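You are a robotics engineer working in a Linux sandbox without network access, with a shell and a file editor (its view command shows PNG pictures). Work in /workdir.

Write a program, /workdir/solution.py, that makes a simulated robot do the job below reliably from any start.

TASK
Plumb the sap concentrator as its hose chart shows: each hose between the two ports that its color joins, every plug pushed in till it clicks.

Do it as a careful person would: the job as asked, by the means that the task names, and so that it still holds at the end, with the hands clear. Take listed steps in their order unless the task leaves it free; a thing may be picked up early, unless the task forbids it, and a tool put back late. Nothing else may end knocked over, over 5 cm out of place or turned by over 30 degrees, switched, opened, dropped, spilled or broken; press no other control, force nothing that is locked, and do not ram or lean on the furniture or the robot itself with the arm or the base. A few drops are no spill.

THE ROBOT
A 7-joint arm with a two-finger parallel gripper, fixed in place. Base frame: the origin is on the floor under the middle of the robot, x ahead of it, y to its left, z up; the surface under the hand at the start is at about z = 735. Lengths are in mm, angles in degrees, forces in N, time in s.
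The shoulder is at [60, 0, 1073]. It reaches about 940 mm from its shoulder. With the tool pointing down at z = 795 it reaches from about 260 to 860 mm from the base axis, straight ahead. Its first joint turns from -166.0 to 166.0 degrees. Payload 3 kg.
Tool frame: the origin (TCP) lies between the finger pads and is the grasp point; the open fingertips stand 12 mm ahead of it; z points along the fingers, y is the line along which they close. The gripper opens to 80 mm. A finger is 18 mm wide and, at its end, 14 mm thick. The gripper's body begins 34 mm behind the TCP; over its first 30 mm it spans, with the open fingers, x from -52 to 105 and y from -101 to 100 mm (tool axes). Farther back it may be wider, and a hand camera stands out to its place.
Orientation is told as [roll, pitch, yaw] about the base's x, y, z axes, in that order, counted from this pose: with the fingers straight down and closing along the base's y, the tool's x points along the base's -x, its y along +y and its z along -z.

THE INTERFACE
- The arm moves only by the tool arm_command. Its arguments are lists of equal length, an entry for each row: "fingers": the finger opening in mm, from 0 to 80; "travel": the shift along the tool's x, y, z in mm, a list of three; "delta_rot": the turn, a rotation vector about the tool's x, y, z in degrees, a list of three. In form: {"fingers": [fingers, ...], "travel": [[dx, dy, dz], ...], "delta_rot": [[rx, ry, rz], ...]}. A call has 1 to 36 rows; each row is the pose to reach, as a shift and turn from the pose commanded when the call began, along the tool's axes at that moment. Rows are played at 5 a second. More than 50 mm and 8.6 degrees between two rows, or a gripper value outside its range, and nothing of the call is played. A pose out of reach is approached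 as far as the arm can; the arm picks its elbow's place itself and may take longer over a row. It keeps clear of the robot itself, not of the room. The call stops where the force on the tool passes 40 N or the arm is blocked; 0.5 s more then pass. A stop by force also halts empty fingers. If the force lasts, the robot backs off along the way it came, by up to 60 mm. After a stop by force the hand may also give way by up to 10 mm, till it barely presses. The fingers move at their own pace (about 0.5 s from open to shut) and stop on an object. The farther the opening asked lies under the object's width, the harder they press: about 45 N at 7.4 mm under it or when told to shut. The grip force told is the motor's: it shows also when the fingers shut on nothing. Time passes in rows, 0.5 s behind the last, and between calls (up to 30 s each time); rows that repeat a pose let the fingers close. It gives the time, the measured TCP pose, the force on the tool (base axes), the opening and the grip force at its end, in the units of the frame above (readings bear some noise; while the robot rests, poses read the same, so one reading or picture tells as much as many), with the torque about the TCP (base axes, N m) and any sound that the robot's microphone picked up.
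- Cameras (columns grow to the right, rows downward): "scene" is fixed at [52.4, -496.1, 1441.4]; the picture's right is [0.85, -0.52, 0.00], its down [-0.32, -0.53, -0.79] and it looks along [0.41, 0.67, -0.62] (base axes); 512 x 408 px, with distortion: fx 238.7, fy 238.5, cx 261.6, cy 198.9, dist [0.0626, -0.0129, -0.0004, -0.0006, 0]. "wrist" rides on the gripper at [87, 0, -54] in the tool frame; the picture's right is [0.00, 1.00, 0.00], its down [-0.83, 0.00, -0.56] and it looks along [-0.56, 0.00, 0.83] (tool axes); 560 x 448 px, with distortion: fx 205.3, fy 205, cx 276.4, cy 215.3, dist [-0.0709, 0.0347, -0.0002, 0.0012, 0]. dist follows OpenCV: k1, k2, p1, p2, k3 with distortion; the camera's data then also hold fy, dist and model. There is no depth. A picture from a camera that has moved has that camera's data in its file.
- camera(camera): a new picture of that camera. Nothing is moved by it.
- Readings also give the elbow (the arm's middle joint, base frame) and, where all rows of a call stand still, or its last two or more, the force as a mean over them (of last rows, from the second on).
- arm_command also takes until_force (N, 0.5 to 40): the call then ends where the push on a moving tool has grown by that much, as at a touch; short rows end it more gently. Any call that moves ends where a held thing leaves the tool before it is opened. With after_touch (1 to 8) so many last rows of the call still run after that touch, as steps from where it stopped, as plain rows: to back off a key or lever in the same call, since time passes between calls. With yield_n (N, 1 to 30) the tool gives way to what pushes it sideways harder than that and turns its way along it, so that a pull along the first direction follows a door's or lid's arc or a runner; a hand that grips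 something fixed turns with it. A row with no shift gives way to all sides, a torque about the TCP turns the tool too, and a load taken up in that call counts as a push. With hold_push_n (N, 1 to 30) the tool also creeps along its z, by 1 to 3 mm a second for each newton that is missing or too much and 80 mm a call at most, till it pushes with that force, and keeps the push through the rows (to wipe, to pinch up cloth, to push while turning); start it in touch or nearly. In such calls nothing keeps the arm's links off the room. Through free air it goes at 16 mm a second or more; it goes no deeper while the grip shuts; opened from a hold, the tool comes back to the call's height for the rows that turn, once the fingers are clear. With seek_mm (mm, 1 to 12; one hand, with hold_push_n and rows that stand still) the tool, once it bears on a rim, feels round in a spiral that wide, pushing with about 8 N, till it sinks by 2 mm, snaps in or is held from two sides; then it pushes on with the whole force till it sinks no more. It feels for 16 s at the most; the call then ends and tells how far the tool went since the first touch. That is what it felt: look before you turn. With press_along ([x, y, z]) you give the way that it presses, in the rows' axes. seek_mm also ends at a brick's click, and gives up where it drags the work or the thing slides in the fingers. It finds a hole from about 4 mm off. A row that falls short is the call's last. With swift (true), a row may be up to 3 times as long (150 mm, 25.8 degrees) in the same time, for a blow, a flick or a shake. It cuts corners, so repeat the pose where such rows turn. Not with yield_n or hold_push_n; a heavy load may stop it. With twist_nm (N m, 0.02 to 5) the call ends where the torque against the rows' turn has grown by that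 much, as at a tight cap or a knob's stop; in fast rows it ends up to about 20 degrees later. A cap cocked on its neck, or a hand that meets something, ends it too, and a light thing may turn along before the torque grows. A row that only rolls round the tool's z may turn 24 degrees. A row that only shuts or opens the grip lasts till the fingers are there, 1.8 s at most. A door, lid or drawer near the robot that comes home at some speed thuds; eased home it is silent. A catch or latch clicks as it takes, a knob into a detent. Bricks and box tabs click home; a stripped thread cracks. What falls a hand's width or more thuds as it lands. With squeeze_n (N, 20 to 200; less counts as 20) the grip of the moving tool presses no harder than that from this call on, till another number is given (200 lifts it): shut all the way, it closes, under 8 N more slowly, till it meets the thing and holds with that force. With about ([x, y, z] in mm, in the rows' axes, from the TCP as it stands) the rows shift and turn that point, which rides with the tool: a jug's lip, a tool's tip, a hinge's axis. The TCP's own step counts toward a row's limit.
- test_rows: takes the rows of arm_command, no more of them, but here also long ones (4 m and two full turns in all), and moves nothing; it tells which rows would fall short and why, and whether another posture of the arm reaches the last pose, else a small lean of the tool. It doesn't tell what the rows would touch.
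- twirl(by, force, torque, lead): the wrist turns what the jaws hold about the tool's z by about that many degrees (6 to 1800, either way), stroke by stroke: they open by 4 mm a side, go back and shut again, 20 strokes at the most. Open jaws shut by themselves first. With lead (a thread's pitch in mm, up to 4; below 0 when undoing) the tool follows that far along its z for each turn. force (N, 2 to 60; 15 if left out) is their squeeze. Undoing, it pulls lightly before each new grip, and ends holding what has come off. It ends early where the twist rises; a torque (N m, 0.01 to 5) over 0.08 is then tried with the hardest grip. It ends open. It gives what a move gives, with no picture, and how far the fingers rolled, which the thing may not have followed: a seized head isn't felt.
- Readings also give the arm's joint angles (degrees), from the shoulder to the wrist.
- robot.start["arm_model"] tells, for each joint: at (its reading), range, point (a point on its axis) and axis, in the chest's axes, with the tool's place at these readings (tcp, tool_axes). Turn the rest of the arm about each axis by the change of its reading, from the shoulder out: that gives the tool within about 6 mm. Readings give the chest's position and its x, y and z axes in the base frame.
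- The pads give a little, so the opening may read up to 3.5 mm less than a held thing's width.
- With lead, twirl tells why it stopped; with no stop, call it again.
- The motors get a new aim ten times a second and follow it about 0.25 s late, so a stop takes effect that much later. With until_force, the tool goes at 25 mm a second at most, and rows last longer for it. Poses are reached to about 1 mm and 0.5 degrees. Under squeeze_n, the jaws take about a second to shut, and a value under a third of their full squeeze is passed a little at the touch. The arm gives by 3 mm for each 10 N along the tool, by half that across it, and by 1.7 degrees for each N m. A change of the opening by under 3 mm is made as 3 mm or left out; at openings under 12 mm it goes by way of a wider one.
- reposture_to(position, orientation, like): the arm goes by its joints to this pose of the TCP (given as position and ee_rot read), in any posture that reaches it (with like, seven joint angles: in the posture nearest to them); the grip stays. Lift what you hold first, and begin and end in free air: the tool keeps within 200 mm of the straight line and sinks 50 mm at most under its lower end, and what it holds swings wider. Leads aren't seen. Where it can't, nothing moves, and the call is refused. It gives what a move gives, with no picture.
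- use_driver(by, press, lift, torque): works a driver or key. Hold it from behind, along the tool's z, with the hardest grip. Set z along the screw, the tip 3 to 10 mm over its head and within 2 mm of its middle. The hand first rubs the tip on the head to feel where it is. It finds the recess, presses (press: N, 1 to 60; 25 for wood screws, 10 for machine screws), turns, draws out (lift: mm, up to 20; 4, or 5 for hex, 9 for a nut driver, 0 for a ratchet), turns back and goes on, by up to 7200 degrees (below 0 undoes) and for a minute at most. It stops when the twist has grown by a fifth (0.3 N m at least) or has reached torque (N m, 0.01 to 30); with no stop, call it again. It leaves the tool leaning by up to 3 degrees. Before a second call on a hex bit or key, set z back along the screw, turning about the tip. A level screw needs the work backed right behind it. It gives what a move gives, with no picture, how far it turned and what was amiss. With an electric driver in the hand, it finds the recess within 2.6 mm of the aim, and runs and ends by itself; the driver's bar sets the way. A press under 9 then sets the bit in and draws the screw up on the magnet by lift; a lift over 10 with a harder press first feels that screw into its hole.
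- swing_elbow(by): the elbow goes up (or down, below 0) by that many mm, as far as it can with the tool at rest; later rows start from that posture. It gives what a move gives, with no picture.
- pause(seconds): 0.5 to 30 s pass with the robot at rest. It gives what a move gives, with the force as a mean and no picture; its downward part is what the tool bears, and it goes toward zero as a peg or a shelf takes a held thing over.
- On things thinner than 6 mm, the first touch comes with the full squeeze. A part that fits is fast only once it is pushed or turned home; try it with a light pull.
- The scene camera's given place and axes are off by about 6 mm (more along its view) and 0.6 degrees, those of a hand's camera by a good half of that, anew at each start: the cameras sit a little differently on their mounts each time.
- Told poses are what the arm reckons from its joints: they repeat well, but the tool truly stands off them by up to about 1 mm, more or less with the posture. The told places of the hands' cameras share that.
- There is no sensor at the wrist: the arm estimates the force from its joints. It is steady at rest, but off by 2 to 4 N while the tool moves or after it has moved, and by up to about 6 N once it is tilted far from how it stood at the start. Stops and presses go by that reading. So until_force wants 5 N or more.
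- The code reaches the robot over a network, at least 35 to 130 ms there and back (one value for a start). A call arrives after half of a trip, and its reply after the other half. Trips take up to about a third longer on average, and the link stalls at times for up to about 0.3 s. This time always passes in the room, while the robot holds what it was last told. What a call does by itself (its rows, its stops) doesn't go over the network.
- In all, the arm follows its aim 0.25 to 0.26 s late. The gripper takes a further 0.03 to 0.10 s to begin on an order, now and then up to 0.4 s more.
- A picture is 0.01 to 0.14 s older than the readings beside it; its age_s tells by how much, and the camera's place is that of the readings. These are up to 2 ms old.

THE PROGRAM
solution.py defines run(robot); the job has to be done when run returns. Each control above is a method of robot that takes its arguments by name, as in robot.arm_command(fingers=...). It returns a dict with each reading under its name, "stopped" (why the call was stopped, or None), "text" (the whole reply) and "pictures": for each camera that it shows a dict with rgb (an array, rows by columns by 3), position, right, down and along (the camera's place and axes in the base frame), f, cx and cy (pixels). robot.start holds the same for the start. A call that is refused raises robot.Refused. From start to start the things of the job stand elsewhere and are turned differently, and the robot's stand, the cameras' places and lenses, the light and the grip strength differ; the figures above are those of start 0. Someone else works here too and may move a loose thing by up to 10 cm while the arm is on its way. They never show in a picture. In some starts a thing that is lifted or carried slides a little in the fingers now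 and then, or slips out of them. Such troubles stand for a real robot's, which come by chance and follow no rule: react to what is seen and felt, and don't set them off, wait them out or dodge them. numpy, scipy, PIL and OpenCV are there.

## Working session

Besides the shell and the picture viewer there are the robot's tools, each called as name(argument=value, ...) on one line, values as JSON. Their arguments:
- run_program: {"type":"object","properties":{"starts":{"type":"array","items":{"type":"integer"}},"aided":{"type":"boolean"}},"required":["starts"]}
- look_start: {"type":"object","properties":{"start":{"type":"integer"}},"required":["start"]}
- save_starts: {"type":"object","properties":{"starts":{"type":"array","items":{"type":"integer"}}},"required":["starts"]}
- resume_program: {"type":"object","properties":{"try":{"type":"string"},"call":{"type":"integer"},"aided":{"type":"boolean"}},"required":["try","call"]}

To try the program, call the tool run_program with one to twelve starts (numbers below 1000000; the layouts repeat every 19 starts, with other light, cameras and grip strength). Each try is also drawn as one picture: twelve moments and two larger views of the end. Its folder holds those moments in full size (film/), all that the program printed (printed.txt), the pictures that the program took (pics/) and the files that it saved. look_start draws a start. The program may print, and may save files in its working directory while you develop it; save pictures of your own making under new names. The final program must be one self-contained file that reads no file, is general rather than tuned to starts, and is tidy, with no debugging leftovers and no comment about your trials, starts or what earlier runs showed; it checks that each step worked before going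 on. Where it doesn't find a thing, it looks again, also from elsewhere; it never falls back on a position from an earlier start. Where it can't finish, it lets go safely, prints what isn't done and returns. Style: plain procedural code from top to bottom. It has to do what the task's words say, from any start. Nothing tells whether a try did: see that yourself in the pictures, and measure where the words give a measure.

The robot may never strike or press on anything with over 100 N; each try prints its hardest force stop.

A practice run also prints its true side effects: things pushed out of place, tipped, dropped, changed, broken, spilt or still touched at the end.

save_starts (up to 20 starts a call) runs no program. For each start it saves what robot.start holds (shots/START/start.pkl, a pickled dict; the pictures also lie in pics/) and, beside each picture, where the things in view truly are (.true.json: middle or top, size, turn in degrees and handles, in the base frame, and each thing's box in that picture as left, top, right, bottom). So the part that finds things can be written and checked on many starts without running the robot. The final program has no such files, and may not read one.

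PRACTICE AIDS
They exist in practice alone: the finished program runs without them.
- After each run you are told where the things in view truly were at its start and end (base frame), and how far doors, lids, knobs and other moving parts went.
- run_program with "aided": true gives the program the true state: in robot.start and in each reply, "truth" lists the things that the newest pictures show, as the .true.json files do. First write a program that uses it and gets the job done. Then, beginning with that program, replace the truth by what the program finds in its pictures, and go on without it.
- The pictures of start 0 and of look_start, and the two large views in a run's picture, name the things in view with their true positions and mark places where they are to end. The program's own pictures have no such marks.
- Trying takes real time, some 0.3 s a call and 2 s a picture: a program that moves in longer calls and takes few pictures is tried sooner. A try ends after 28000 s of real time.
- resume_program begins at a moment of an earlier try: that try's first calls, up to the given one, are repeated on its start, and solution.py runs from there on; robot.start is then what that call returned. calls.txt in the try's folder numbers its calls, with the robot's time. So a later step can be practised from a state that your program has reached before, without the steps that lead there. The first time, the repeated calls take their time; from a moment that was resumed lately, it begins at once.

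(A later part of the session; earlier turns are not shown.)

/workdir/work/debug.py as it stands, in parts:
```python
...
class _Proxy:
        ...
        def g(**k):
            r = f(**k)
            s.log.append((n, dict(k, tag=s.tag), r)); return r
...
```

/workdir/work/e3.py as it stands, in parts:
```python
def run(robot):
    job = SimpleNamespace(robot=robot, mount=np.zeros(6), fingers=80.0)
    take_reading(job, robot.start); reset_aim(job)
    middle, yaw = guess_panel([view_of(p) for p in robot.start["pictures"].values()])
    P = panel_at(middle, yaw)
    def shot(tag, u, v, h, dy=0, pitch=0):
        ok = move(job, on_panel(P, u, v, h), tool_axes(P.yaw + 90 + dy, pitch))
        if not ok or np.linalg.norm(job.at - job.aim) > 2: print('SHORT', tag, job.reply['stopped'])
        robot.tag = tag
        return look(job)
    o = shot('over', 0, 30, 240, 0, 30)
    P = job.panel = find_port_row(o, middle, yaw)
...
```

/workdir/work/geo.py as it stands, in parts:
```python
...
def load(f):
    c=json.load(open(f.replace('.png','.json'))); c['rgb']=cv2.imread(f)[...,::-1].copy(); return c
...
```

run_program(starts=[2,3,4,5,6,7,8,9,10], aided=true)

```text
start 2: the program ran to its end; ended at 34 s after 29 calls; force stops 0; side effects: none; picture: runs/006_start2/film.png
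truly, at the start (base frame, mm): white hose middle [337.0, 624.0, 750.0]; white hose plug middle [258.0, 606.0, 766.0], turned -46.0 degrees; white hose plug middle [308.0, 554.0, 766.0], turned -46.0 degrees; yellow hose middle [427.0, 532.0, 751.0]; yellow hose plug middle [347.0, 514.0, 766.0], turned -46.0 degrees; yellow hose plug middle [397.0, 462.0, 766.0], turned -46.0 degrees; green hose middle [516.0, 441.0, 750.0]; green hose plug middle [436.0, 421.0, 766.0], turned -46.0 degrees; green hose plug middle [485.0, 369.0, 766.0], turned -46.0 degrees; blue hose middle [605.0, 349.0, 750.0]; blue hose plug middle [524.0, 329.0, 766.0], turned -46.0 degrees; blue hose plug middle [574.0, 277.0, 766.0], turned -46.0 degrees; red hose middle [694.0, 236.0, 769.0]; red hose plug middle [613.0, 236.0, 766.0], turned -50.0 degrees; red hose plug middle [694.0, 141.0, 745.0], turned -49.0 degrees; hose rest middle [457.0, 392.0, 748.0], turned -46.0 degrees
truly, at the end (base frame, mm): white hose middle [337.0, 624.0, 750.0]; white hose plug middle [258.0, 606.0, 766.0], turned -46.0 degrees; white hose plug middle [308.0, 554.0, 766.0], turned -46.0 degrees; yellow hose middle [427.0, 532.0, 751.0]; yellow hose plug middle [347.0, 514.0, 766.0], turned -46.0 degrees; yellow hose plug middle [397.0, 462.0, 766.0], turned -46.0 degrees; green hose middle [516.0, 441.0, 750.0]; green hose plug middle [436.0, 421.0, 766.0], turned -46.0 degrees; green hose plug middle [485.0, 369.0, 766.0], turned -46.0 degrees; blue hose middle [605.0, 349.0, 750.0]; blue hose plug middle [524.0, 329.0, 766.0], turned -46.0 degrees; blue hose plug middle [574.0, 277.0, 766.0], turned -46.0 degrees; red hose middle [694.0, 236.0, 769.0]; red hose plug middle [613.0, 236.0, 766.0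], turned -50.0 degrees; red hose plug middle [694.0, 141.0, 745.0], turned -49.0 degrees; hose rest middle [457.0, 392.0, 748.0], turned -46.0 degrees
SHORT yawA None
True [ 4.06  1.67 -2.5   0.23  0.06 -0.01] [392.2 306.1 761.6] -45.03
red hose plug 330 97 745.0 tilt 90 yaw -4 [734.0, 757.0]

start 3: the program ran to its end; ended at 25 s after 22 calls; force stops 0; side effects: none; picture: runs/006_start3/film.png
truly, at the start (base frame, mm): white hose middle [231.0, 739.0, 769.0]; white hose plug middle [183.0, 741.0, 766.0], turned -54.0 degrees; white hose plug middle [226.0, 683.0, 766.0], turned -53.0 degrees; yellow hose middle [348.0, 662.0, 767.0]; yellow hose plug middle [259.0, 638.0, 766.0], turned -53.0 degrees; yellow hose plug middle [302.0, 580.0, 766.0], turned -54.0 degrees; green hose middle [412.0, 548.0, 750.0]; green hose plug middle [336.0, 535.0, 766.0], turned -53.0 degrees; green hose plug middle [378.0, 477.0, 766.0], turned -54.0 degrees; blue hose middle [495.0, 450.0, 751.0]; blue hose plug middle [412.0, 432.0, 766.0], turned -53.0 degrees; blue hose plug middle [455.0, 374.0, 766.0], turned -53.0 degrees; red hose middle [575.0, 349.0, 751.0]; red hose plug middle [488.0, 329.0, 766.0], turned -53.0 degrees; red hose plug middle [531.0, 271.0, 766.0], turned -53.0 degrees; hose rest middle [353.0, 503.0, 748.0], turned -53.0 degrees
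truly, at the end (base frame, mm): white hose middle [231.0, 739.0, 769.0]; white hose plug middle [183.0, 741.0, 766.0], turned -54.0 degrees; white hose plug middle [226.0, 683.0, 766.0], turned -53.0 degrees; yellow hose middle [348.0, 662.0, 767.0]; yellow hose plug middle [259.0, 638.0, 766.0], turned -53.0 degrees; yellow hose plug middle [302.0, 580.0, 766.0], turned -54.0 degrees; green hose middle [412.0, 548.0, 750.0]; green hose plug middle [336.0, 535.0, 766.0], turned -53.0 degrees; green hose plug middle [378.0, 477.0, 766.0], turned -54.0 degrees; blue hose middle [495.0, 450.0, 751.0]; blue hose plug middle [412.0, 432.0, 766.0], turned -53.0 degrees; blue hose plug middle [455.0, 374.0, 766.0], turned -53.0 degrees; red hose middle [575.0, 349.0, 751.0]; red hose plug middle [488.0, 329.0, 766.0], turned -53.0 degrees; red hose plug middle [531.0, 271.0, 766.0], turned -53.0 degrees; hose rest middle [353.0, 503.0, 748.0], turned -53.0 degrees
True [-1.69  0.48 -1.68  0.23  0.15 -0.  ] [288.3 412.7 760.3] -45.12

start 4: the program ran to its end; ended at 29 s after 29 calls; force stops 0; side effects: none; picture: runs/006_start4/film.png
truly, at the start (base frame, mm): white hose middle [353.0, 623.0, 751.0]; white hose plug middle [244.0, 630.0, 745.0], turned -160.0 degrees; white hose plug middle [320.0, 545.0, 766.0], turned -50.0 degrees; yellow hose middle [443.0, 539.0, 751.0]; yellow hose plug middle [359.0, 506.0, 766.0], turned -45.0 degrees; yellow hose plug middle [410.0, 455.0, 766.0], turned -45.0 degrees; green hose middle [533.0, 448.0, 751.0]; green hose plug middle [450.0, 415.0, 766.0], turned -45.0 degrees; green hose plug middle [501.0, 365.0, 766.0], turned -45.0 degrees; blue hose middle [624.0, 358.0, 751.0]; blue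 hose plug middle [540.0, 325.0, 766.0], turned -45.0 degrees; blue hose plug middle [591.0, 274.0, 766.0], turned -45.0 degrees; red hose middle [714.0, 267.0, 751.0]; red hose plug middle [631.0, 234.0, 766.0], turned -45.0 degrees; red hose plug middle [682.0, 184.0, 766.0], turned -45.0 degrees
truly, at the end (base frame, mm): white hose middle [353.0, 623.0, 751.0]; white hose plug middle [244.0, 630.0, 745.0], turned -160.0 degrees; white hose plug middle [320.0, 545.0, 766.0], turned -50.0 degrees; yellow hose middle [443.0, 539.0, 751.0]; yellow hose plug middle [359.0, 506.0, 766.0], turned -45.0 degrees; yellow hose plug middle [410.0, 455.0, 766.0], turned -45.0 degrees; green hose middle [533.0, 448.0, 751.0]; green hose plug middle [450.0, 415.0, 766.0], turned -45.0 degrees; green hose plug middle [501.0, 365.0, 766.0], turned -45.0 degrees; blue hose middle [624.0, 358.0, 751.0]; blue hose plug middle [540.0, 325.0, 766.0], turned -45.0 degrees; blue hose plug middle [591.0, 274.0, 766.0], turned -45.0 degrees; red hose middle [714.0, 267.0, 751.0]; red hose plug middle [631.0, 234.0, 766.0], turned -45.0 degrees; red hose plug middle [682.0, 184.0, 766.0], turned -45.0 degrees; hose rest middle [472.0, 387.0, 748.0], turned -45.0 degrees
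SHORT endA None
SHORT low-256 None
SHORT low-128 None
True [-0.47 -0.24 -2.13 -0.01 -0.16 -0.21] [428.  341.9 760.4] -44.96
white hose plug -334 74 745.0 tilt 76 yaw -115 [729.0, 762.0]
SHORT lie0 None
SHORT lie1 None
SHORT lie2 None

start 5: the program ran to its end; ended at 35 s after 29 calls; force stops 0; side effects: none; picture: runs/006_start5/film.png
truly, at the start (base frame, mm): white hose middle [281.0, 771.0, 751.0]; white hose plug middle [198.0, 738.0, 766.0], turned -45.0 degrees; white hose plug middle [249.0, 687.0, 766.0], turned -45.0 degrees; yellow hose middle [372.0, 680.0, 751.0]; yellow hose plug middle [288.0, 648.0, 766.0], turned -45.0 degrees; yellow hose plug middle [339.0, 597.0, 766.0], turned -45.0 degrees; green hose middle [462.0, 590.0, 751.0]; green hose plug middle [379.0, 557.0, 766.0], turned -45.0 degrees; green hose plug middle [430.0, 506.0, 766.0], turned -45.0 degrees; blue hose middle [553.0, 499.0, 751.0]; blue hose plug middle [469.0, 467.0, 766.0], turned -45.0 degrees; blue hose plug middle [520.0, 416.0, 766.0], turned -45.0 degrees; red hose middle [627.0, 342.0, 759.0]; red hose plug middle [561.0, 376.0, 766.0], turned -52.0 degrees; red hose plug middle [619.0, 283.0, 743.0], turned 96.0 degrees
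truly, at the end (base frame, mm): white hose middle [281.0, 771.0, 751.0]; white hose plug middle [198.0, 738.0, 766.0], turned -45.0 degrees; white hose plug middle [249.0, 687.0, 766.0], turned -45.0 degrees; yellow hose middle [372.0, 680.0, 751.0]; yellow hose plug middle [288.0, 648.0, 766.0], turned -45.0 degrees; yellow hose plug middle [339.0, 597.0, 766.0], turned -45.0 degrees; green hose middle [462.0, 590.0, 751.0]; green hose plug middle [379.0, 557.0, 766.0], turned -45.0 degrees; green hose plug middle [430.0, 506.0, 766.0], turned -45.0 degrees; blue hose middle [553.0, 499.0, 751.0]; blue hose plug middle [469.0, 467.0, 766.0], turned -45.0 degrees; blue hose plug middle [520.0, 416.0, 766.0], turned -45.0 degrees; red hose middle [627.0, 342.0, 759.0]; red hose plug middle [561.0, 376.0, 766.0], turned -52.0 degrees; red hose plug middle [619.0, 283.0, 743.0], turned 96.0 degrees; hose rest middle [401.0, 528.0, 748.0], turned -45.0 degrees
SHORT endA None
True [ 1.83 -0.39 -2.3   0.34  0.09 -0.  ] [356.9 483.9 762. ] -44.97
red hose plug 327 43 743.0 tilt 90 yaw 141 [735.0, 752.0]

start 6: the program ran to its end; ended at 27 s after 22 calls; force stops 0; side effects: none; picture: runs/006_start6/film.png
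truly, at the start (base frame, mm): white hose middle [389.0, 685.0, 751.0]; white hose plug middle [300.0, 659.0, 766.0], turned -44.0 degrees; white hose plug middle [353.0, 609.0, 766.0], turned -44.0 degrees; yellow hose middle [482.0, 595.0, 751.0]; yellow hose plug middle [393.0, 571.0, 766.0], turned -44.0 degrees; yellow hose plug middle [445.0, 521.0, 766.0], turned -44.0 degrees; green hose middle [574.0, 506.0, 751.0]; green hose plug middle [486.0, 483.0, 766.0], turned -44.0 degrees; green hose plug middle [538.0, 433.0, 766.0], turned -44.0 degrees; blue hose middle [667.0, 417.0, 751.0]; blue hose plug middle [579.0, 395.0, 766.0], turned -44.0 degrees; blue hose plug middle [631.0, 345.0, 766.0], turned -44.0 degrees; red hose middle [759.0, 328.0, 751.0]; red hose plug middle [672.0, 306.0, 766.0], turned -43.0 degrees; red hose plug middle [724.0, 257.0, 766.0], turned -44.0 degrees; hose rest middle [509.0, 454.0, 748.0], turned -44.0 degrees
truly, at the end (base frame, mm): white hose middle [389.0, 685.0, 751.0]; white hose plug middle [300.0, 659.0, 766.0], turned -44.0 degrees; white hose plug middle [353.0, 609.0, 766.0], turned -44.0 degrees; yellow hose middle [482.0, 595.0, 751.0]; yellow hose plug middle [393.0, 571.0, 766.0], turned -44.0 degrees; yellow hose plug middle [445.0, 521.0, 766.0], turned -44.0 degrees; green hose middle [574.0, 506.0, 751.0]; green hose plug middle [486.0, 483.0, 766.0], turned -44.0 degrees; green hose plug middle [538.0, 433.0, 766.0], turned -44.0 degrees; blue hose middle [667.0, 417.0, 751.0]; blue hose plug middle [579.0, 395.0, 766.0], turned -44.0 degrees; blue hose plug middle [631.0, 345.0, 766.0], turned -44.0 degrees; red hose middle [759.0, 328.0, 751.0]; red hose plug middle [672.0, 306.0, 766.0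], turned -43.0 degrees; red hose plug middle [724.0, 257.0, 766.0], turned -44.0 degrees; hose rest middle [509.0, 454.0, 748.0], turned -44.0 degrees
True [-1.93  0.51  6.66  0.16 -0.39  0.14] [463.9 376.8 762.1] -44.99

start 7: the program ran to its end; ended at 28 s after 22 calls; force stops 0; side effects: none; picture: runs/006_start7/film.png
truly, at the start (base frame, mm): white hose middle [402.0, 754.0, 751.0]; white hose plug middle [371.0, 676.0, 766.0], turned -46.0 degrees; yellow hose middle [492.0, 663.0, 751.0]; yellow hose plug middle [410.0, 636.0, 766.0], turned -45.0 degrees; yellow hose plug middle [460.0, 585.0, 766.0], turned -46.0 degrees; green hose middle [582.0, 572.0, 751.0]; green hose plug middle [500.0, 545.0, 766.0], turned -45.0 degrees; green hose plug middle [550.0, 494.0, 766.0], turned -46.0 degrees; blue hose middle [672.0, 481.0, 751.0]; blue hose plug middle [589.0, 454.0, 766.0], turned -45.0 degrees; blue hose plug middle [640.0, 402.0, 766.0], turned -46.0 degrees; red hose middle [762.0, 390.0, 751.0]; red hose plug middle [679.0, 362.0, 766.0], turned -45.0 degrees; red hose plug middle [729.0, 311.0, 766.0], turned -46.0 degrees; hose rest middle [521.0, 516.0, 748.0], turned -46.0 degrees
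truly, at the end (base frame, mm): white hose middle [402.0, 754.0, 751.0]; white hose plug middle [371.0, 676.0, 766.0], turned -46.0 degrees; yellow hose middle [492.0, 663.0, 751.0]; yellow hose plug middle [410.0, 636.0, 766.0], turned -45.0 degrees; yellow hose plug middle [460.0, 585.0, 766.0], turned -46.0 degrees; green hose middle [582.0, 572.0, 751.0]; green hose plug middle [500.0, 545.0, 766.0], turned -45.0 degrees; green hose plug middle [550.0, 494.0, 766.0], turned -46.0 degrees; blue hose middle [672.0, 481.0, 751.0]; blue hose plug middle [589.0, 454.0, 766.0], turned -45.0 degrees; blue hose plug middle [640.0, 402.0, 766.0], turned -46.0 degrees; red hose middle [762.0, 390.0, 751.0]; red hose plug middle [679.0, 362.0, 766.0], turned -45.0 degrees; red hose plug middle [729.0, 311.0, 766.0], turned -46.0 degrees; hose rest middle [521.0, 516.0, 748.0], turned -46.0 degrees
SHORT endA None
SHORT endB None
True [ 2.32  5.63 -4.09  0.3   0.22  0.2 ] [465.1 447.6 761.5] -44.98

start 8: the program ran to its end; ended at 26 s after 22 calls; force stops 0; side effects: none; picture: runs/006_start8/film.png
truly, at the start (base frame, mm): white hose middle [402.0, 604.0, 751.0]; white hose plug middle [324.0, 568.0, 766.0], turned -42.0 degrees; white hose plug middle [377.0, 520.0, 766.0], turned -42.0 degrees; yellow hose middle [497.0, 517.0, 751.0]; yellow hose plug middle [419.0, 482.0, 766.0], turned -42.0 degrees; yellow hose plug middle [473.0, 434.0, 766.0], turned -42.0 degrees; green hose middle [591.0, 430.0, 750.0]; green hose plug middle [515.0, 397.0, 766.0], turned -42.0 degrees; green hose plug middle [568.0, 349.0, 766.0], turned -42.0 degrees; blue hose middle [684.0, 343.0, 750.0]; blue hose plug middle [610.0, 312.0, 766.0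], turned -42.0 degrees; blue hose plug middle [664.0, 264.0, 766.0], turned -42.0 degrees; red hose middle [777.0, 255.0, 750.0]; red hose plug middle [706.0, 227.0, 766.0], turned -42.0 degrees; red hose plug middle [759.0, 179.0, 766.0], turned -42.0 degrees; hose rest middle [538.0, 370.0, 748.0], turned -42.0 degrees
truly, at the end (base frame, mm): white hose middle [402.0, 604.0, 751.0]; white hose plug middle [324.0, 568.0, 766.0], turned -42.0 degrees; white hose plug middle [377.0, 520.0, 766.0], turned -42.0 degrees; yellow hose middle [497.0, 517.0, 751.0]; yellow hose plug middle [419.0, 482.0, 766.0], turned -42.0 degrees; yellow hose plug middle [473.0, 434.0, 766.0], turned -42.0 degrees; green hose middle [591.0, 430.0, 750.0]; green hose plug middle [515.0, 397.0, 766.0], turned -42.0 degrees; green hose plug middle [568.0, 349.0, 766.0], turned -42.0 degrees; blue hose middle [684.0, 343.0, 750.0]; blue hose plug middle [610.0, 312.0, 766.0], turned -42.0 degrees; blue hose plug middle [664.0, 264.0, 766.0], turned -42.0 degrees; red hose middle [777.0, 255.0, 750.0]; red hose plug middle [706.0, 227.0, 766.0], turned -42.0 degrees; red hose plug middle [759.0, 179.0, 766.0], turned -42.0 degrees; hose rest middle [538.0, 370.0, 748.0], turned -42.0 degrees
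True [ 0.66  0.98  1.41  0.16 -0.32  0.24] [463.3 307.4 761.5] -45.0

start 9: the program ran to its end; ended at 23 s after 22 calls; force stops 0; side effects: none; picture: runs/006_start9/film.png
truly, at the start (base frame, mm): white hose middle [359.0, 568.0, 751.0]; white hose plug middle [279.0, 529.0, 766.0], turned -40.0 degrees; white hose plug middle [334.0, 482.0, 766.0], turned -41.0 degrees; yellow hose middle [457.0, 481.0, 751.0]; yellow hose plug middle [376.0, 446.0, 766.0], turned -41.0 degrees; yellow hose plug middle [431.0, 399.0, 766.0], turned -41.0 degrees; green hose middle [552.0, 396.0, 751.0]; green hose plug middle [473.0, 363.0, 766.0], turned -41.0 degrees; green hose plug middle [528.0, 316.0, 766.0], turned -41.0 degrees; blue hose middle [646.0, 309.0, 750.0]; blue hose plug middle [571.0, 279.0, 766.0], turned -40.0 degrees; blue hose plug middle [625.0, 233.0, 766.0], turned -41.0 degrees; red hose middle [741.0, 223.0, 751.0]; red hose plug middle [668.0, 196.0, 766.0], turned -40.0 degrees; red hose plug middle [723.0, 149.0, 766.0], turned -41.0 degrees; hose rest middle [498.0, 336.0, 748.0], turned -41.0 degrees
truly, at the end (base frame, mm): green hose middle [552.0, 396.0, 751.0]; green hose plug middle [473.0, 363.0, 766.0], turned -41.0 degrees; green hose plug middle [528.0, 316.0, 766.0], turned -41.0 degrees; blue hose middle [646.0, 309.0, 750.0]; blue hose plug middle [571.0, 279.0, 766.0], turned -40.0 degrees; blue hose plug middle [625.0, 233.0, 766.0], turned -41.0 degrees; red hose middle [741.0, 223.0, 751.0]; red hose plug middle [668.0, 196.0, 766.0], turned -40.0 degrees; red hose plug middle [723.0, 149.0, 766.0], turned -41.0 degrees; hose rest middle [498.0, 336.0, 748.0], turned -41.0 degrees
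SHORT endA None
SHORT low-256 None
True [ 0.15 -1.3  -6.34  0.44  0.11  0.07] [428.1 272.2 760. ] -45.04

start 10: the program ran to its end; ended at 26 s after 22 calls; force stops 0; side effects: none; picture: runs/006_start10/film.png
truly, at the start (base frame, mm): white hose middle [329.0, 687.0, 751.0]; white hose plug middle [244.0, 662.0, 766.0], turned -44.0 degrees; white hose plug middle [296.0, 612.0, 766.0], turned -44.0 degrees; yellow hose middle [420.0, 596.0, 751.0]; yellow hose plug middle [336.0, 573.0, 766.0], turned -44.0 degrees; yellow hose plug middle [387.0, 522.0, 766.0], turned -45.0 degrees; green hose middle [511.0, 507.0, 751.0]; green hose plug middle [427.0, 483.0, 766.0], turned -44.0 degrees; green hose plug middle [478.0, 432.0, 766.0], turned -45.0 degrees; blue hose middle [602.0, 417.0, 750.0]; blue hose plug middle [518.0, 393.0, 766.0], turned -44.0 degrees; blue hose plug middle [570.0, 343.0, 766.0], turned -45.0 degrees; red hose middle [693.0, 327.0, 751.0]; red hose plug middle [609.0, 304.0, 766.0], turned -44.0 degrees; red hose plug middle [661.0, 253.0, 766.0], turned -45.0 degrees; hose rest middle [449.0, 454.0, 748.0], turned -44.0 degrees
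truly, at the end (base frame, mm): white hose middle [329.0, 687.0, 751.0]; yellow hose middle [420.0, 596.0, 751.0]; yellow hose plug middle [336.0, 573.0, 766.0], turned -44.0 degrees; yellow hose plug middle [387.0, 522.0, 766.0], turned -45.0 degrees; green hose middle [511.0, 507.0, 751.0]; green hose plug middle [427.0, 483.0, 766.0], turned -44.0 degrees; green hose plug middle [478.0, 432.0, 766.0], turned -45.0 degrees; blue hose middle [602.0, 417.0, 750.0]; blue hose plug middle [518.0, 393.0, 766.0], turned -44.0 degrees; blue hose plug middle [570.0, 343.0, 766.0], turned -45.0 degrees; red hose middle [693.0, 327.0, 751.0]; red hose plug middle [609.0, 304.0, 766.0], turned -44.0 degrees; red hose plug middle [661.0, 253.0, 766.0], turned -45.0 degrees; hose rest middle [449.0, 454.0, 748.0], turned -44.0 degrees
True [-2.77  2.13  7.48  0.19  0.38  0.35] [391.4 378.6 759.8] -44.93
```

run_program(starts=[11,12,13,14,15,16,17,18,19], aided=true)

```text
start 11: the program ran to its end; ended at 24 s after 22 calls; force stops 0; side effects: none; picture: runs/007_start11/film.png
truly, at the start (base frame, mm): white hose middle [359.0, 610.0, 758.0]; white hose plug middle [309.0, 579.0, 766.0], turned -52.0 degrees; white hose plug middle [354.0, 523.0, 766.0], turned -52.0 degrees; yellow hose middle [465.0, 495.0, 750.0]; yellow hose plug middle [389.0, 479.0, 766.0], turned -51.0 degrees; yellow hose plug middle [434.0, 423.0, 766.0], turned -52.0 degrees; green hose middle [550.0, 399.0, 750.0]; green hose plug middle [469.0, 379.0, 766.0], turned -51.0 degrees; green hose plug middle [513.0, 323.0, 766.0], turned -52.0 degrees; blue hose middle [633.0, 301.0, 751.0]; blue hose plug middle [548.0, 279.0, 766.0], turned -51.0 degrees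; blue hose plug middle [593.0, 222.0, 766.0], turned -51.0 degrees; red hose middle [715.0, 202.0, 751.0]; red hose plug middle [628.0, 179.0, 766.0], turned -51.0 degrees; red hose plug middle [673.0, 122.0, 766.0], turned -51.0 degrees
truly, at the end (base frame, mm): white hose middle [359.0, 610.0, 758.0]; white hose plug middle [309.0, 579.0, 766.0], turned -52.0 degrees; white hose plug middle [354.0, 523.0, 766.0], turned -52.0 degrees; yellow hose middle [465.0, 495.0, 750.0]; yellow hose plug middle [389.0, 479.0, 766.0], turned -51.0 degrees; yellow hose plug middle [434.0, 423.0, 766.0], turned -52.0 degrees; green hose middle [550.0, 399.0, 750.0]; green hose plug middle [469.0, 379.0, 766.0], turned -51.0 degrees; green hose plug middle [513.0, 323.0, 766.0], turned -52.0 degrees; blue hose middle [633.0, 301.0, 751.0]; blue hose plug middle [548.0, 279.0, 766.0], turned -51.0 degrees; blue hose plug middle [593.0, 222.0, 766.0], turned -51.0 degrees; red hose middle [715.0, 202.0, 751.0]; red hose plug middle [628.0, 179.0, 766.0], turned -51.0 degrees; red hose plug middle [673.0, 122.0, 766.0], turned -51.0 degrees; hose rest middle [487.0, 348.0, 748.0], turned -51.0 degrees
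True [-2.24  0.37 11.91  0.11  0.1  -0.2 ] [345.6 352.9 760.8] -45.01

start 12: the program ran to its end; ended at 24 s after 22 calls; force stops 0; side effects: none; picture: runs/007_start12/film.png
truly, at the start (base frame, mm): white hose middle [347.0, 539.0, 750.0]; white hose plug middle [326.0, 455.0, 766.0], turned -50.0 degrees; yellow hose middle [433.0, 443.0, 751.0]; yellow hose plug middle [362.0, 412.0, 766.0], turned -50.0 degrees; yellow hose plug middle [409.0, 358.0, 766.0], turned -50.0 degrees; green hose middle [519.0, 347.0, 751.0]; green hose plug middle [445.0, 315.0, 766.0], turned -50.0 degrees; green hose plug middle [491.0, 260.0, 766.0], turned -50.0 degrees; blue hose middle [613.0, 243.0, 751.0]; blue hose plug middle [527.0, 217.0, 766.0], turned -49.0 degrees; blue hose plug middle [574.0, 162.0, 766.0], turned -50.0 degrees; red hose middle [696.0, 146.0, 751.0]; red hose plug middle [611.0, 120.0, 766.0], turned -50.0 degrees; red hose plug middle [657.0, 65.0, 766.0], turned -50.0 degrees; hose rest middle [464.0, 284.0, 748.0], turned -50.0 degrees
truly, at the end (base frame, mm): white hose middle [347.0, 539.0, 750.0]; yellow hose middle [433.0, 443.0, 751.0]; green hose middle [519.0, 347.0, 751.0]; green hose plug middle [445.0, 315.0, 766.0], turned -50.0 degrees; green hose plug middle [491.0, 260.0, 766.0], turned -50.0 degrees; blue hose middle [613.0, 243.0, 751.0]; blue hose plug middle [527.0, 217.0, 766.0], turned -49.0 degrees; blue hose plug middle [574.0, 162.0, 766.0], turned -50.0 degrees; red hose middle [696.0, 146.0, 751.0]; red hose plug middle [611.0, 120.0, 766.0], turned -50.0 degrees; red hose plug middle [657.0, 65.0, 766.0], turned -50.0 degrees; hose rest middle [464.0, 284.0, 748.0], turned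 -50.0 degrees
True [ 2.6   1.18 -1.67  0.24  0.13 -0.05] [393.4 236.4 761.8] -45.0

start 13: the program ran to its end; ended at 23 s after 22 calls; force stops 0; side effects: none; picture: runs/007_start13/film.png
truly, at the start (base frame, mm): white hose middle [302.0, 682.0, 751.0]; white hose plug middle [223.0, 639.0, 766.0], turned -38.0 degrees; white hose plug middle [280.0, 595.0, 766.0], turned -38.0 degrees; yellow hose middle [412.0, 592.0, 751.0]; yellow hose plug middle [325.0, 561.0, 766.0], turned -38.0 degrees; yellow hose plug middle [382.0, 517.0, 766.0], turned -38.0 degrees; green hose middle [511.0, 510.0, 751.0]; green hose plug middle [426.0, 483.0, 766.0], turned -37.0 degrees; green hose plug middle [483.0, 439.0, 766.0], turned -38.0 degrees; blue hose middle [608.0, 426.0, 750.0]; blue hose plug middle [528.0, 405.0, 766.0], turned -37.0 degrees; blue hose plug middle [585.0, 361.0, 766.0], turned -37.0 degrees; red hose middle [704.0, 341.0, 752.0]; red hose plug middle [629.0, 327.0, 766.0], turned -37.0 degrees; red hose plug middle [686.0, 283.0, 766.0], turned -37.0 degrees
truly, at the end (base frame, mm): white hose middle [302.0, 682.0, 751.0]; white hose plug middle [223.0, 639.0, 766.0], turned -38.0 degrees; white hose plug middle [280.0, 595.0, 766.0], turned -38.0 degrees; yellow hose middle [412.0, 592.0, 751.0]; yellow hose plug middle [325.0, 561.0, 766.0], turned -38.0 degrees; yellow hose plug middle [382.0, 517.0, 766.0], turned -38.0 degrees; green hose middle [511.0, 510.0, 751.0]; green hose plug middle [426.0, 483.0, 766.0], turned -37.0 degrees; green hose plug middle [483.0, 439.0, 766.0], turned -38.0 degrees; blue hose middle [608.0, 426.0, 750.0]; blue hose plug middle [528.0, 405.0, 766.0], turned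 -37.0 degrees; blue hose plug middle [585.0, 361.0, 766.0], turned -37.0 degrees; red hose middle [704.0, 341.0, 752.0]; red hose plug middle [629.0, 327.0, 766.0], turned -37.0 degrees; red hose plug middle [686.0, 283.0, 766.0], turned -37.0 degrees; hose rest middle [452.0, 457.0, 748.0], turned -38.0 degrees
True [ 2.64 -1.49 10.87 -0.16  0.18 -0.43] [393.9 378.1 760.8] -45.02

start 14: the program ran to its end; ended at 36 s after 29 calls; force stops 0; side effects: none; picture: runs/007_start14/film.png
truly, at the start (base frame, mm): white hose middle [257.0, 545.0, 768.0]; white hose plug middle [318.0, 477.0, 766.0], turned -20.0 degrees; yellow hose middle [443.0, 468.0, 751.0]; yellow hose plug middle [359.0, 435.0, 766.0], turned -45.0 degrees; yellow hose plug middle [410.0, 384.0, 766.0], turned -45.0 degrees; green hose middle [533.0, 377.0, 751.0]; green hose plug middle [450.0, 345.0, 766.0], turned -45.0 degrees; green hose plug middle [501.0, 294.0, 766.0], turned -45.0 degrees; blue hose middle [624.0, 287.0, 751.0]; blue hose plug middle [540.0, 254.0, 766.0], turned -45.0 degrees; blue hose plug middle [591.0, 203.0, 766.0], turned -45.0 degrees; red hose middle [714.0, 196.0, 751.0]; red hose plug middle [631.0, 164.0, 766.0], turned -45.0 degrees; red hose plug middle [682.0, 113.0, 766.0], turned -45.0 degrees; hose rest middle [472.0, 316.0, 748.0], turned -45.0 degrees
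truly, at the end (base frame, mm): white hose middle [257.0, 545.0, 768.0]; white hose plug middle [224.0, 533.0, 744.0], turned 100.0 degrees; white hose plug middle [318.0, 477.0, 766.0], turned -20.0 degrees; yellow hose middle [443.0, 468.0, 751.0]; yellow hose plug middle [359.0, 435.0, 766.0], turned -45.0 degrees; yellow hose plug middle [410.0, 384.0, 766.0], turned -45.0 degrees; green hose middle [533.0, 377.0, 751.0]; green hose plug middle [450.0, 345.0, 766.0], turned -45.0 degrees; green hose plug middle [501.0, 294.0, 766.0], turned -45.0 degrees; blue hose middle [624.0, 287.0, 751.0]; blue hose plug middle [540.0, 254.0, 766.0], turned -45.0 degrees; blue hose plug middle [591.0, 203.0, 766.0], turned -45.0 degrees; red hose middle [714.0, 196.0, 751.0]; red hose plug middle [631.0, 164.0, 766.0], turned -45.0 degrees; red hose plug middle [682.0, 113.0, 766.0], turned -45.0 degrees; hose rest middle [472.0, 316.0, 748.0], turned -45.0 degrees
True [-0.71 -2.93 -4.8   0.4   0.13 -0.01] [428.9 271.4 761.2] -44.91
white hose plug -330 41 744.0 tilt 90 yaw 145 [734.0, 754.0]

start 15: the program ran to its end; ended at 24 s after 22 calls; force stops 0; side effects: none; picture: runs/007_start15/film.png
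truly, at the start (base frame, mm): white hose middle [404.0, 683.0, 751.0]; white hose plug middle [324.0, 651.0, 766.0], turned -41.0 degrees; white hose plug middle [378.0, 604.0, 766.0], turned -41.0 degrees; yellow hose middle [498.0, 596.0, 750.0]; yellow hose plug middle [420.0, 567.0, 766.0], turned -41.0 degrees; yellow hose plug middle [474.0, 519.0, 766.0], turned -42.0 degrees; green hose middle [592.0, 509.0, 750.0]; green hose plug middle [516.0, 482.0, 766.0], turned -41.0 degrees; green hose plug middle [570.0, 435.0, 766.0], turned -41.0 degrees; blue hose middle [686.0, 422.0, 751.0]; blue hose plug middle [612.0, 398.0, 766.0], turned -41.0 degrees; blue hose plug middle [666.0, 350.0, 766.0], turned -42.0 degrees; red hose middle [785.0, 325.0, 753.0]; red hose plug middle [708.0, 313.0, 766.0], turned -41.0 degrees; red hose plug middle [762.0, 265.0, 766.0], turned -42.0 degrees; hose rest middle [540.0, 455.0, 748.0], turned -41.0 degrees
truly, at the end (base frame, mm): white hose middle [404.0, 683.0, 751.0]; yellow hose middle [498.0, 596.0, 750.0]; green hose middle [592.0, 509.0, 750.0]; green hose plug middle [516.0, 482.0, 766.0], turned -41.0 degrees; green hose plug middle [570.0, 435.0, 766.0], turned -41.0 degrees; blue hose middle [686.0, 422.0, 751.0]; blue hose plug middle [612.0, 398.0, 766.0], turned -41.0 degrees; blue hose plug middle [666.0, 350.0, 766.0], turned -42.0 degrees; red hose middle [785.0, 325.0, 753.0]; red hose plug middle [708.0, 313.0, 766.0], turned -41.0 degrees; red hose plug middle [762.0, 265.0, 766.0], turned -42.0 degrees; hose rest middle [540.0, 455.0, 748.0], turned -41.0 degrees
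True [-1.52  0.24  3.79  0.26 -0.06 -0.2 ] [463.8 377.4 761.2] -44.94

start 16: the program ran to its end; ended at 26 s after 22 calls; force stops 0; side effects: none; picture: runs/007_start16/film.png
truly, at the start (base frame, mm): white hose middle [337.0, 760.0, 750.0]; yellow hose middle [425.0, 667.0, 750.0]; yellow hose plug middle [393.0, 592.0, 766.0], turned -48.0 degrees; green hose middle [513.0, 575.0, 751.0]; green hose plug middle [431.0, 551.0, 766.0], turned -47.0 degrees; green hose plug middle [479.0, 498.0, 766.0], turned -48.0 degrees; blue hose middle [601.0, 481.0, 751.0]; blue hose plug middle [517.0, 456.0, 766.0], turned -47.0 degrees; blue hose plug middle [566.0, 403.0, 766.0], turned -47.0 degrees; red hose middle [688.0, 388.0, 751.0]; red hose plug middle [604.0, 362.0, 766.0], turned -47.0 degrees; red hose plug middle [652.0, 309.0, 766.0], turned -47.0 degrees
truly, at the end (base frame, mm): white hose middle [337.0, 760.0, 750.0]; yellow hose middle [425.0, 667.0, 750.0]; yellow hose plug middle [393.0, 592.0, 766.0], turned -48.0 degrees; green hose middle [513.0, 575.0, 751.0]; green hose plug middle [431.0, 551.0, 766.0], turned -47.0 degrees; green hose plug middle [479.0, 498.0, 766.0], turned -48.0 degrees; blue hose middle [601.0, 481.0, 751.0]; blue hose plug middle [517.0, 456.0, 766.0], turned -47.0 degrees; blue hose plug middle [566.0, 403.0, 766.0], turned -47.0 degrees; red hose middle [688.0, 388.0, 751.0]; red hose plug middle [604.0, 362.0, 766.0], turned -47.0 degrees; red hose plug middle [652.0, 309.0, 766.0], turned -47.0 degrees; hose rest middle [451.0, 521.0, 748.0], turned -47.0 degrees
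True [ 3.93  4.93 -1.53  0.36  0.08  0.41] [394.2 447.3 760.3] -45.06

start 17: the program ran to its end; ended at 26 s after 22 calls; force stops 0; side effects: none; picture: runs/007_start17/film.png
truly, at the start (base frame, mm): white hose middle [335.0, 753.0, 751.0]; white hose plug middle [256.0, 723.0, 766.0], turned -43.0 degrees; white hose plug middle [308.0, 673.0, 766.0], turned -43.0 degrees; yellow hose middle [427.0, 664.0, 750.0]; yellow hose plug middle [349.0, 635.0, 766.0], turned -43.0 degrees; yellow hose plug middle [402.0, 586.0, 766.0], turned -44.0 degrees; green hose middle [519.0, 575.0, 750.0]; green hose plug middle [442.0, 547.0, 766.0], turned -43.0 degrees; green hose plug middle [495.0, 498.0, 766.0], turned -44.0 degrees; blue hose middle [611.0, 487.0, 750.0]; blue hose plug middle [536.0, 459.0, 766.0], turned -43.0 degrees; blue hose plug middle [588.0, 410.0, 766.0], turned -43.0 degrees; red hose middle [703.0, 397.0, 750.0]; red hose plug middle [629.0, 372.0, 766.0], turned -43.0 degrees; red hose plug middle [681.0, 322.0, 766.0], turned -44.0 degrees; hose rest middle [465.0, 519.0, 748.0], turned -43.0 degrees
truly, at the end (base frame, mm): yellow hose middle [427.0, 664.0, 750.0]; yellow hose plug middle [402.0, 586.0, 766.0], turned -44.0 degrees; green hose middle [519.0, 575.0, 750.0]; green hose plug middle [442.0, 547.0, 766.0], turned -43.0 degrees; green hose plug middle [495.0, 498.0, 766.0], turned -44.0 degrees; blue hose middle [611.0, 487.0, 750.0]; blue hose plug middle [536.0, 459.0, 766.0], turned -43.0 degrees; blue hose plug middle [588.0, 410.0, 766.0], turned -43.0 degrees; red hose middle [703.0, 397.0, 750.0]; red hose plug middle [629.0, 372.0, 766.0], turned -43.0 degrees; red hose plug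 middle [681.0, 322.0, 766.0], turned -44.0 degrees; hose rest middle [465.0, 519.0, 748.0], turned -43.0 degrees
True [-0.6   1.76  3.9   0.16  0.04 -0.2 ] [393.5 446.9 760.1] -45.05

start 18: the program ran to its end; ended at 37 s after 29 calls; force stops 0; side effects: none; picture: runs/007_start18/film.png
truly, at the start (base frame, mm): white hose middle [629.0, -211.0, 751.0]; white hose plug middle [597.0, -127.0, 766.0], turned -135.0 degrees; white hose plug middle [546.0, -178.0, 766.0], turned -135.0 degrees; yellow hose middle [539.0, -301.0, 751.0]; yellow hose plug middle [506.0, -218.0, 766.0], turned -135.0 degrees; yellow hose plug middle [455.0, -269.0, 766.0], turned -135.0 degrees; green hose middle [448.0, -392.0, 751.0]; green hose plug middle [416.0, -308.0, 766.0], turned -135.0 degrees; green hose plug middle [365.0, -359.0, 766.0], turned -135.0 degrees; blue hose middle [358.0, -482.0, 751.0]; blue hose plug middle [325.0, -399.0, 766.0], turned -135.0 degrees; blue hose plug middle [274.0, -450.0, 766.0], turned -135.0 degrees; red hose middle [207.0, -607.0, 756.0]; red hose plug middle [235.0, -490.0, 766.0], turned -144.0 degrees; red hose plug middle [87.0, -640.0, 745.0], turned -126.0 degrees; hose rest middle [387.0, -330.0, 748.0], turned -135.0 degrees
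truly, at the end (base frame, mm): white hose middle [629.0, -211.0, 751.0]; white hose plug middle [597.0, -127.0, 766.0], turned -135.0 degrees; white hose plug middle [546.0, -178.0, 766.0], turned -135.0 degrees; yellow hose middle [539.0, -301.0, 751.0]; yellow hose plug middle [506.0, -218.0, 766.0], turned -135.0 degrees; yellow hose plug middle [455.0, -269.0, 766.0], turned -135.0 degrees; green hose middle [448.0, -392.0, 751.0]; green hose plug middle [416.0, -308.0, 766.0], turned -135.0 degrees; blue hose middle [358.0, -482.0, 751.0]; red hose middle [207.0, -607.0, 756.0]; red hose plug middle [87.0, -640.0, 745.0], turned -126.0 degrees; golden syrup bottle middle [-113.0, -1004.0, 775.0], turned -39.0 degrees; leaflet middle [190.0, -1055.0, 868.0], turned -45.0 degrees; hose rest middle [387.0, -330.0, 748.0], turned -135.0 degrees
True [-0.39 -0.27 -0.15  0.38 -0.07 -0.08] [ 342.9 -287.8  761.1] -135.03
red hose plug 430 68 745.0 tilt 85 yaw 9 [733.0, 757.0]

start 19: the program ran to its end; ended at 24 s after 22 calls; force stops 0; side effects: none; picture: runs/007_start19/film.png
truly, at the start (base frame, mm): white hose middle [353.0, 646.0, 751.0]; white hose plug middle [268.0, 616.0, 766.0], turned -46.0 degrees; white hose plug middle [318.0, 563.0, 766.0], turned -48.0 degrees; yellow hose middle [441.0, 553.0, 751.0]; yellow hose plug middle [357.0, 523.0, 766.0], turned -47.0 degrees; yellow hose plug middle [406.0, 471.0, 766.0], turned -47.0 degrees; green hose middle [529.0, 460.0, 751.0]; green hose plug middle [445.0, 430.0, 766.0], turned -47.0 degrees; green hose plug middle [494.0, 378.0, 766.0], turned -47.0 degrees; blue hose middle [617.0, 367.0, 751.0]; blue hose plug middle [533.0, 337.0, 766.0], turned -47.0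 degrees; blue hose plug middle [582.0, 285.0, 766.0], turned -47.0 degrees; red hose middle [705.0, 274.0, 751.0]; red hose plug middle [621.0, 244.0, 766.0], turned -47.0 degrees; red hose plug middle [670.0, 192.0, 766.0], turned -47.0 degrees; hose rest middle [466.0, 401.0, 748.0], turned -47.0 degrees
truly, at the end (base frame, mm): white hose middle [353.0, 646.0, 751.0]; white hose plug middle [268.0, 616.0, 766.0], turned -46.0 degrees; white hose plug middle [318.0, 563.0, 766.0], turned -48.0 degrees; yellow hose middle [441.0, 553.0, 751.0]; yellow hose plug middle [357.0, 523.0, 766.0], turned -47.0 degrees; yellow hose plug middle [406.0, 471.0, 766.0], turned -47.0 degrees; green hose middle [529.0, 460.0, 751.0]; green hose plug middle [445.0, 430.0, 766.0], turned -47.0 degrees; green hose plug middle [494.0, 378.0, 766.0], turned -47.0 degrees; blue hose middle [617.0, 367.0, 751.0]; blue hose plug middle [533.0, 337.0, 766.0], turned -47.0 degrees; blue hose plug middle [582.0, 285.0, 766.0], turned -47.0 degrees; red hose middle [705.0, 274.0, 751.0]; red hose plug middle [621.0, 244.0, 766.0], turned -47.0 degrees; red hose plug middle [670.0, 192.0, 766.0], turned -47.0 degrees; hose rest middle [466.0, 401.0, 748.0], turned -47.0 degrees
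True [-2.28  3.64  4.88  0.4  -0.35  0.22] [427.7 342.7 762.2] -44.97
```

```bash
cd /workdir
cat > work/logs.py <<'E'
import pickle,glob,sys,numpy as np,cv2
def survey(s):
    f=glob.glob(f'/workdir/runs/00[567]_start{s}/log.pkl')[0]; return pickle.load(open(f,'rb'))
def pics(L): return {k['tag']:r['pictures']['wrist'] for n,k,r in L if n=='camera'}
def save(f,im): cv2.imwrite(f,np.ascontiguousarray(im[...,::-1]))
def tile(ims,cols):
    ims=list(ims)
    while len(ims)%cols: ims.append(np.zeros_like(ims[0]))
    return np.vstack([np.hstack(ims[i:i+cols]) for i in range(0,len(ims),cols)])
def label(im,t):
    im=np.ascontiguousarray(im); cv2.putText(im,str(t),(3,14),0,.5,(255,0,255),2); return im
def source():
    return ''.join(open(f).read() for f in sorted(glob.glob('/workdir/work/src/*.py')))
E
python3 - <<'E'
import sys; sys.path.insert(0,'work')
from logs import *
for s in (2,4,5,7,9):
    L=survey(s)
    for n,k,r in L:
        if n=='arm_command' and 'out of reach' in r['text']:
            print(s,'after',k['tag'],r['position'],r['joint angles'],[l for l in r['text'].split('\n') if 'reach' in l][0][44:200])
ims=[]
for s,t in ((2,'lie0'),(2,'lie1'),(4,'over'),(4,'low-256'),(5,'lie0'),(5,'lie2'),(14,'lie0'),(14,'lie1'),(18,'lie0')):
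    ims.append(label(pics(survey(s))[t]['rgb'][:380].copy(),f'{s} {t}'))
save('work/g.png',tile(ims,3))
E
```

```text
2 after chart [354.3, 330.0, 956.0] [35.8, -6.2, -4.1, 156.5, -78.3, -11.5, 51.9] an: row 4 (row 4: the arm can't take that pose from this posture; short by 23.0 mm and 7.0 degrees)
4 after yawA [358.4, 468.7, 863.3] [163.8, -93.3, -88.8, 119.4, -92.0, 92.9, 13.8] an: row 1 (row 1: joint 1 at its end (1 is at the shoulder); short by 27.0 mm and 6.0 degrees)
4 after endA [358.3, 468.7, 863.3] [163.9, -93.3, -88.8, 119.3, -92.0, 92.8, 14.3] an: row 1 (row 1: joint 1 at its end (1 is at the shoulder); short by 20.0 mm and 7.0 degrees)
4 after low-256 [365.9, 469.7, 860.5] [163.7, -98.7, -86.9, 118.8, -96.0, 96.6, 24.1] an: row 2 (row 2: joint 1, 2 at its end (1 is at the shoulder); short by 4.0 mm and 4.0 degrees)
4 after yawB [393.0, 458.4, 885.2] [163.6, -81.9, -91.4, 113.7, -78.7, 87.9, 73.1] an: row 7 (row 7: joint 1 at its end (1 is at the shoulder); short by 7.0 mm and 1.0 degrees)
4 after lie0 [393.0, 458.4, 885.2] [163.6, -81.9, -91.4, 113.8, -78.7, 87.8, 73.1] an: row 1 (row 1: joint 1 at its end (1 is at the shoulder); short by 23.0 mm and 7.0 degrees)
4 after lie1 [393.1, 458.4, 884.3] [163.6, -82.0, -91.5, 113.8, -78.8, 87.7, 73.1] an: row 1 (row 1: joint 1 at its end (1 is at the shoulder); short by 38.0 mm and 5.0 degrees)
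5 after yawA [196.3, 748.5, 917.5] [-92.7, -72.3, 144.3, 28.0, 39.7, 97.0, 22.4] an: row 7 (row 7: the arm is stretched; short by 19.0 mm and 5.0 degrees)
7 after yawA [296.8, 716.1, 919.5] [55.8, 76.7, 59.0, 27.9, -48.8, 100.2, 33.1] an: row 7 (row 7: the arm is stretched; short by 10.0 mm and 2.0 degrees)
9 after yawA [326.0, 450.3, 884.2] [163.6, -77.2, -92.2, 122.7, -76.8, 84.9, 30.5] an: row 3 (row 3: joint 1 at its end (1 is at the shoulder); short by 16.0 mm and 4.0 degrees)
9 after endA [325.7, 451.2, 882.6] [163.6, -80.0, -91.3, 122.5, -78.7, 87.0, 32.0] an: row 1 (row 1: joint 1 at its end (1 is at the shoulder); short by 15.0 mm and 6.0 degrees)
```

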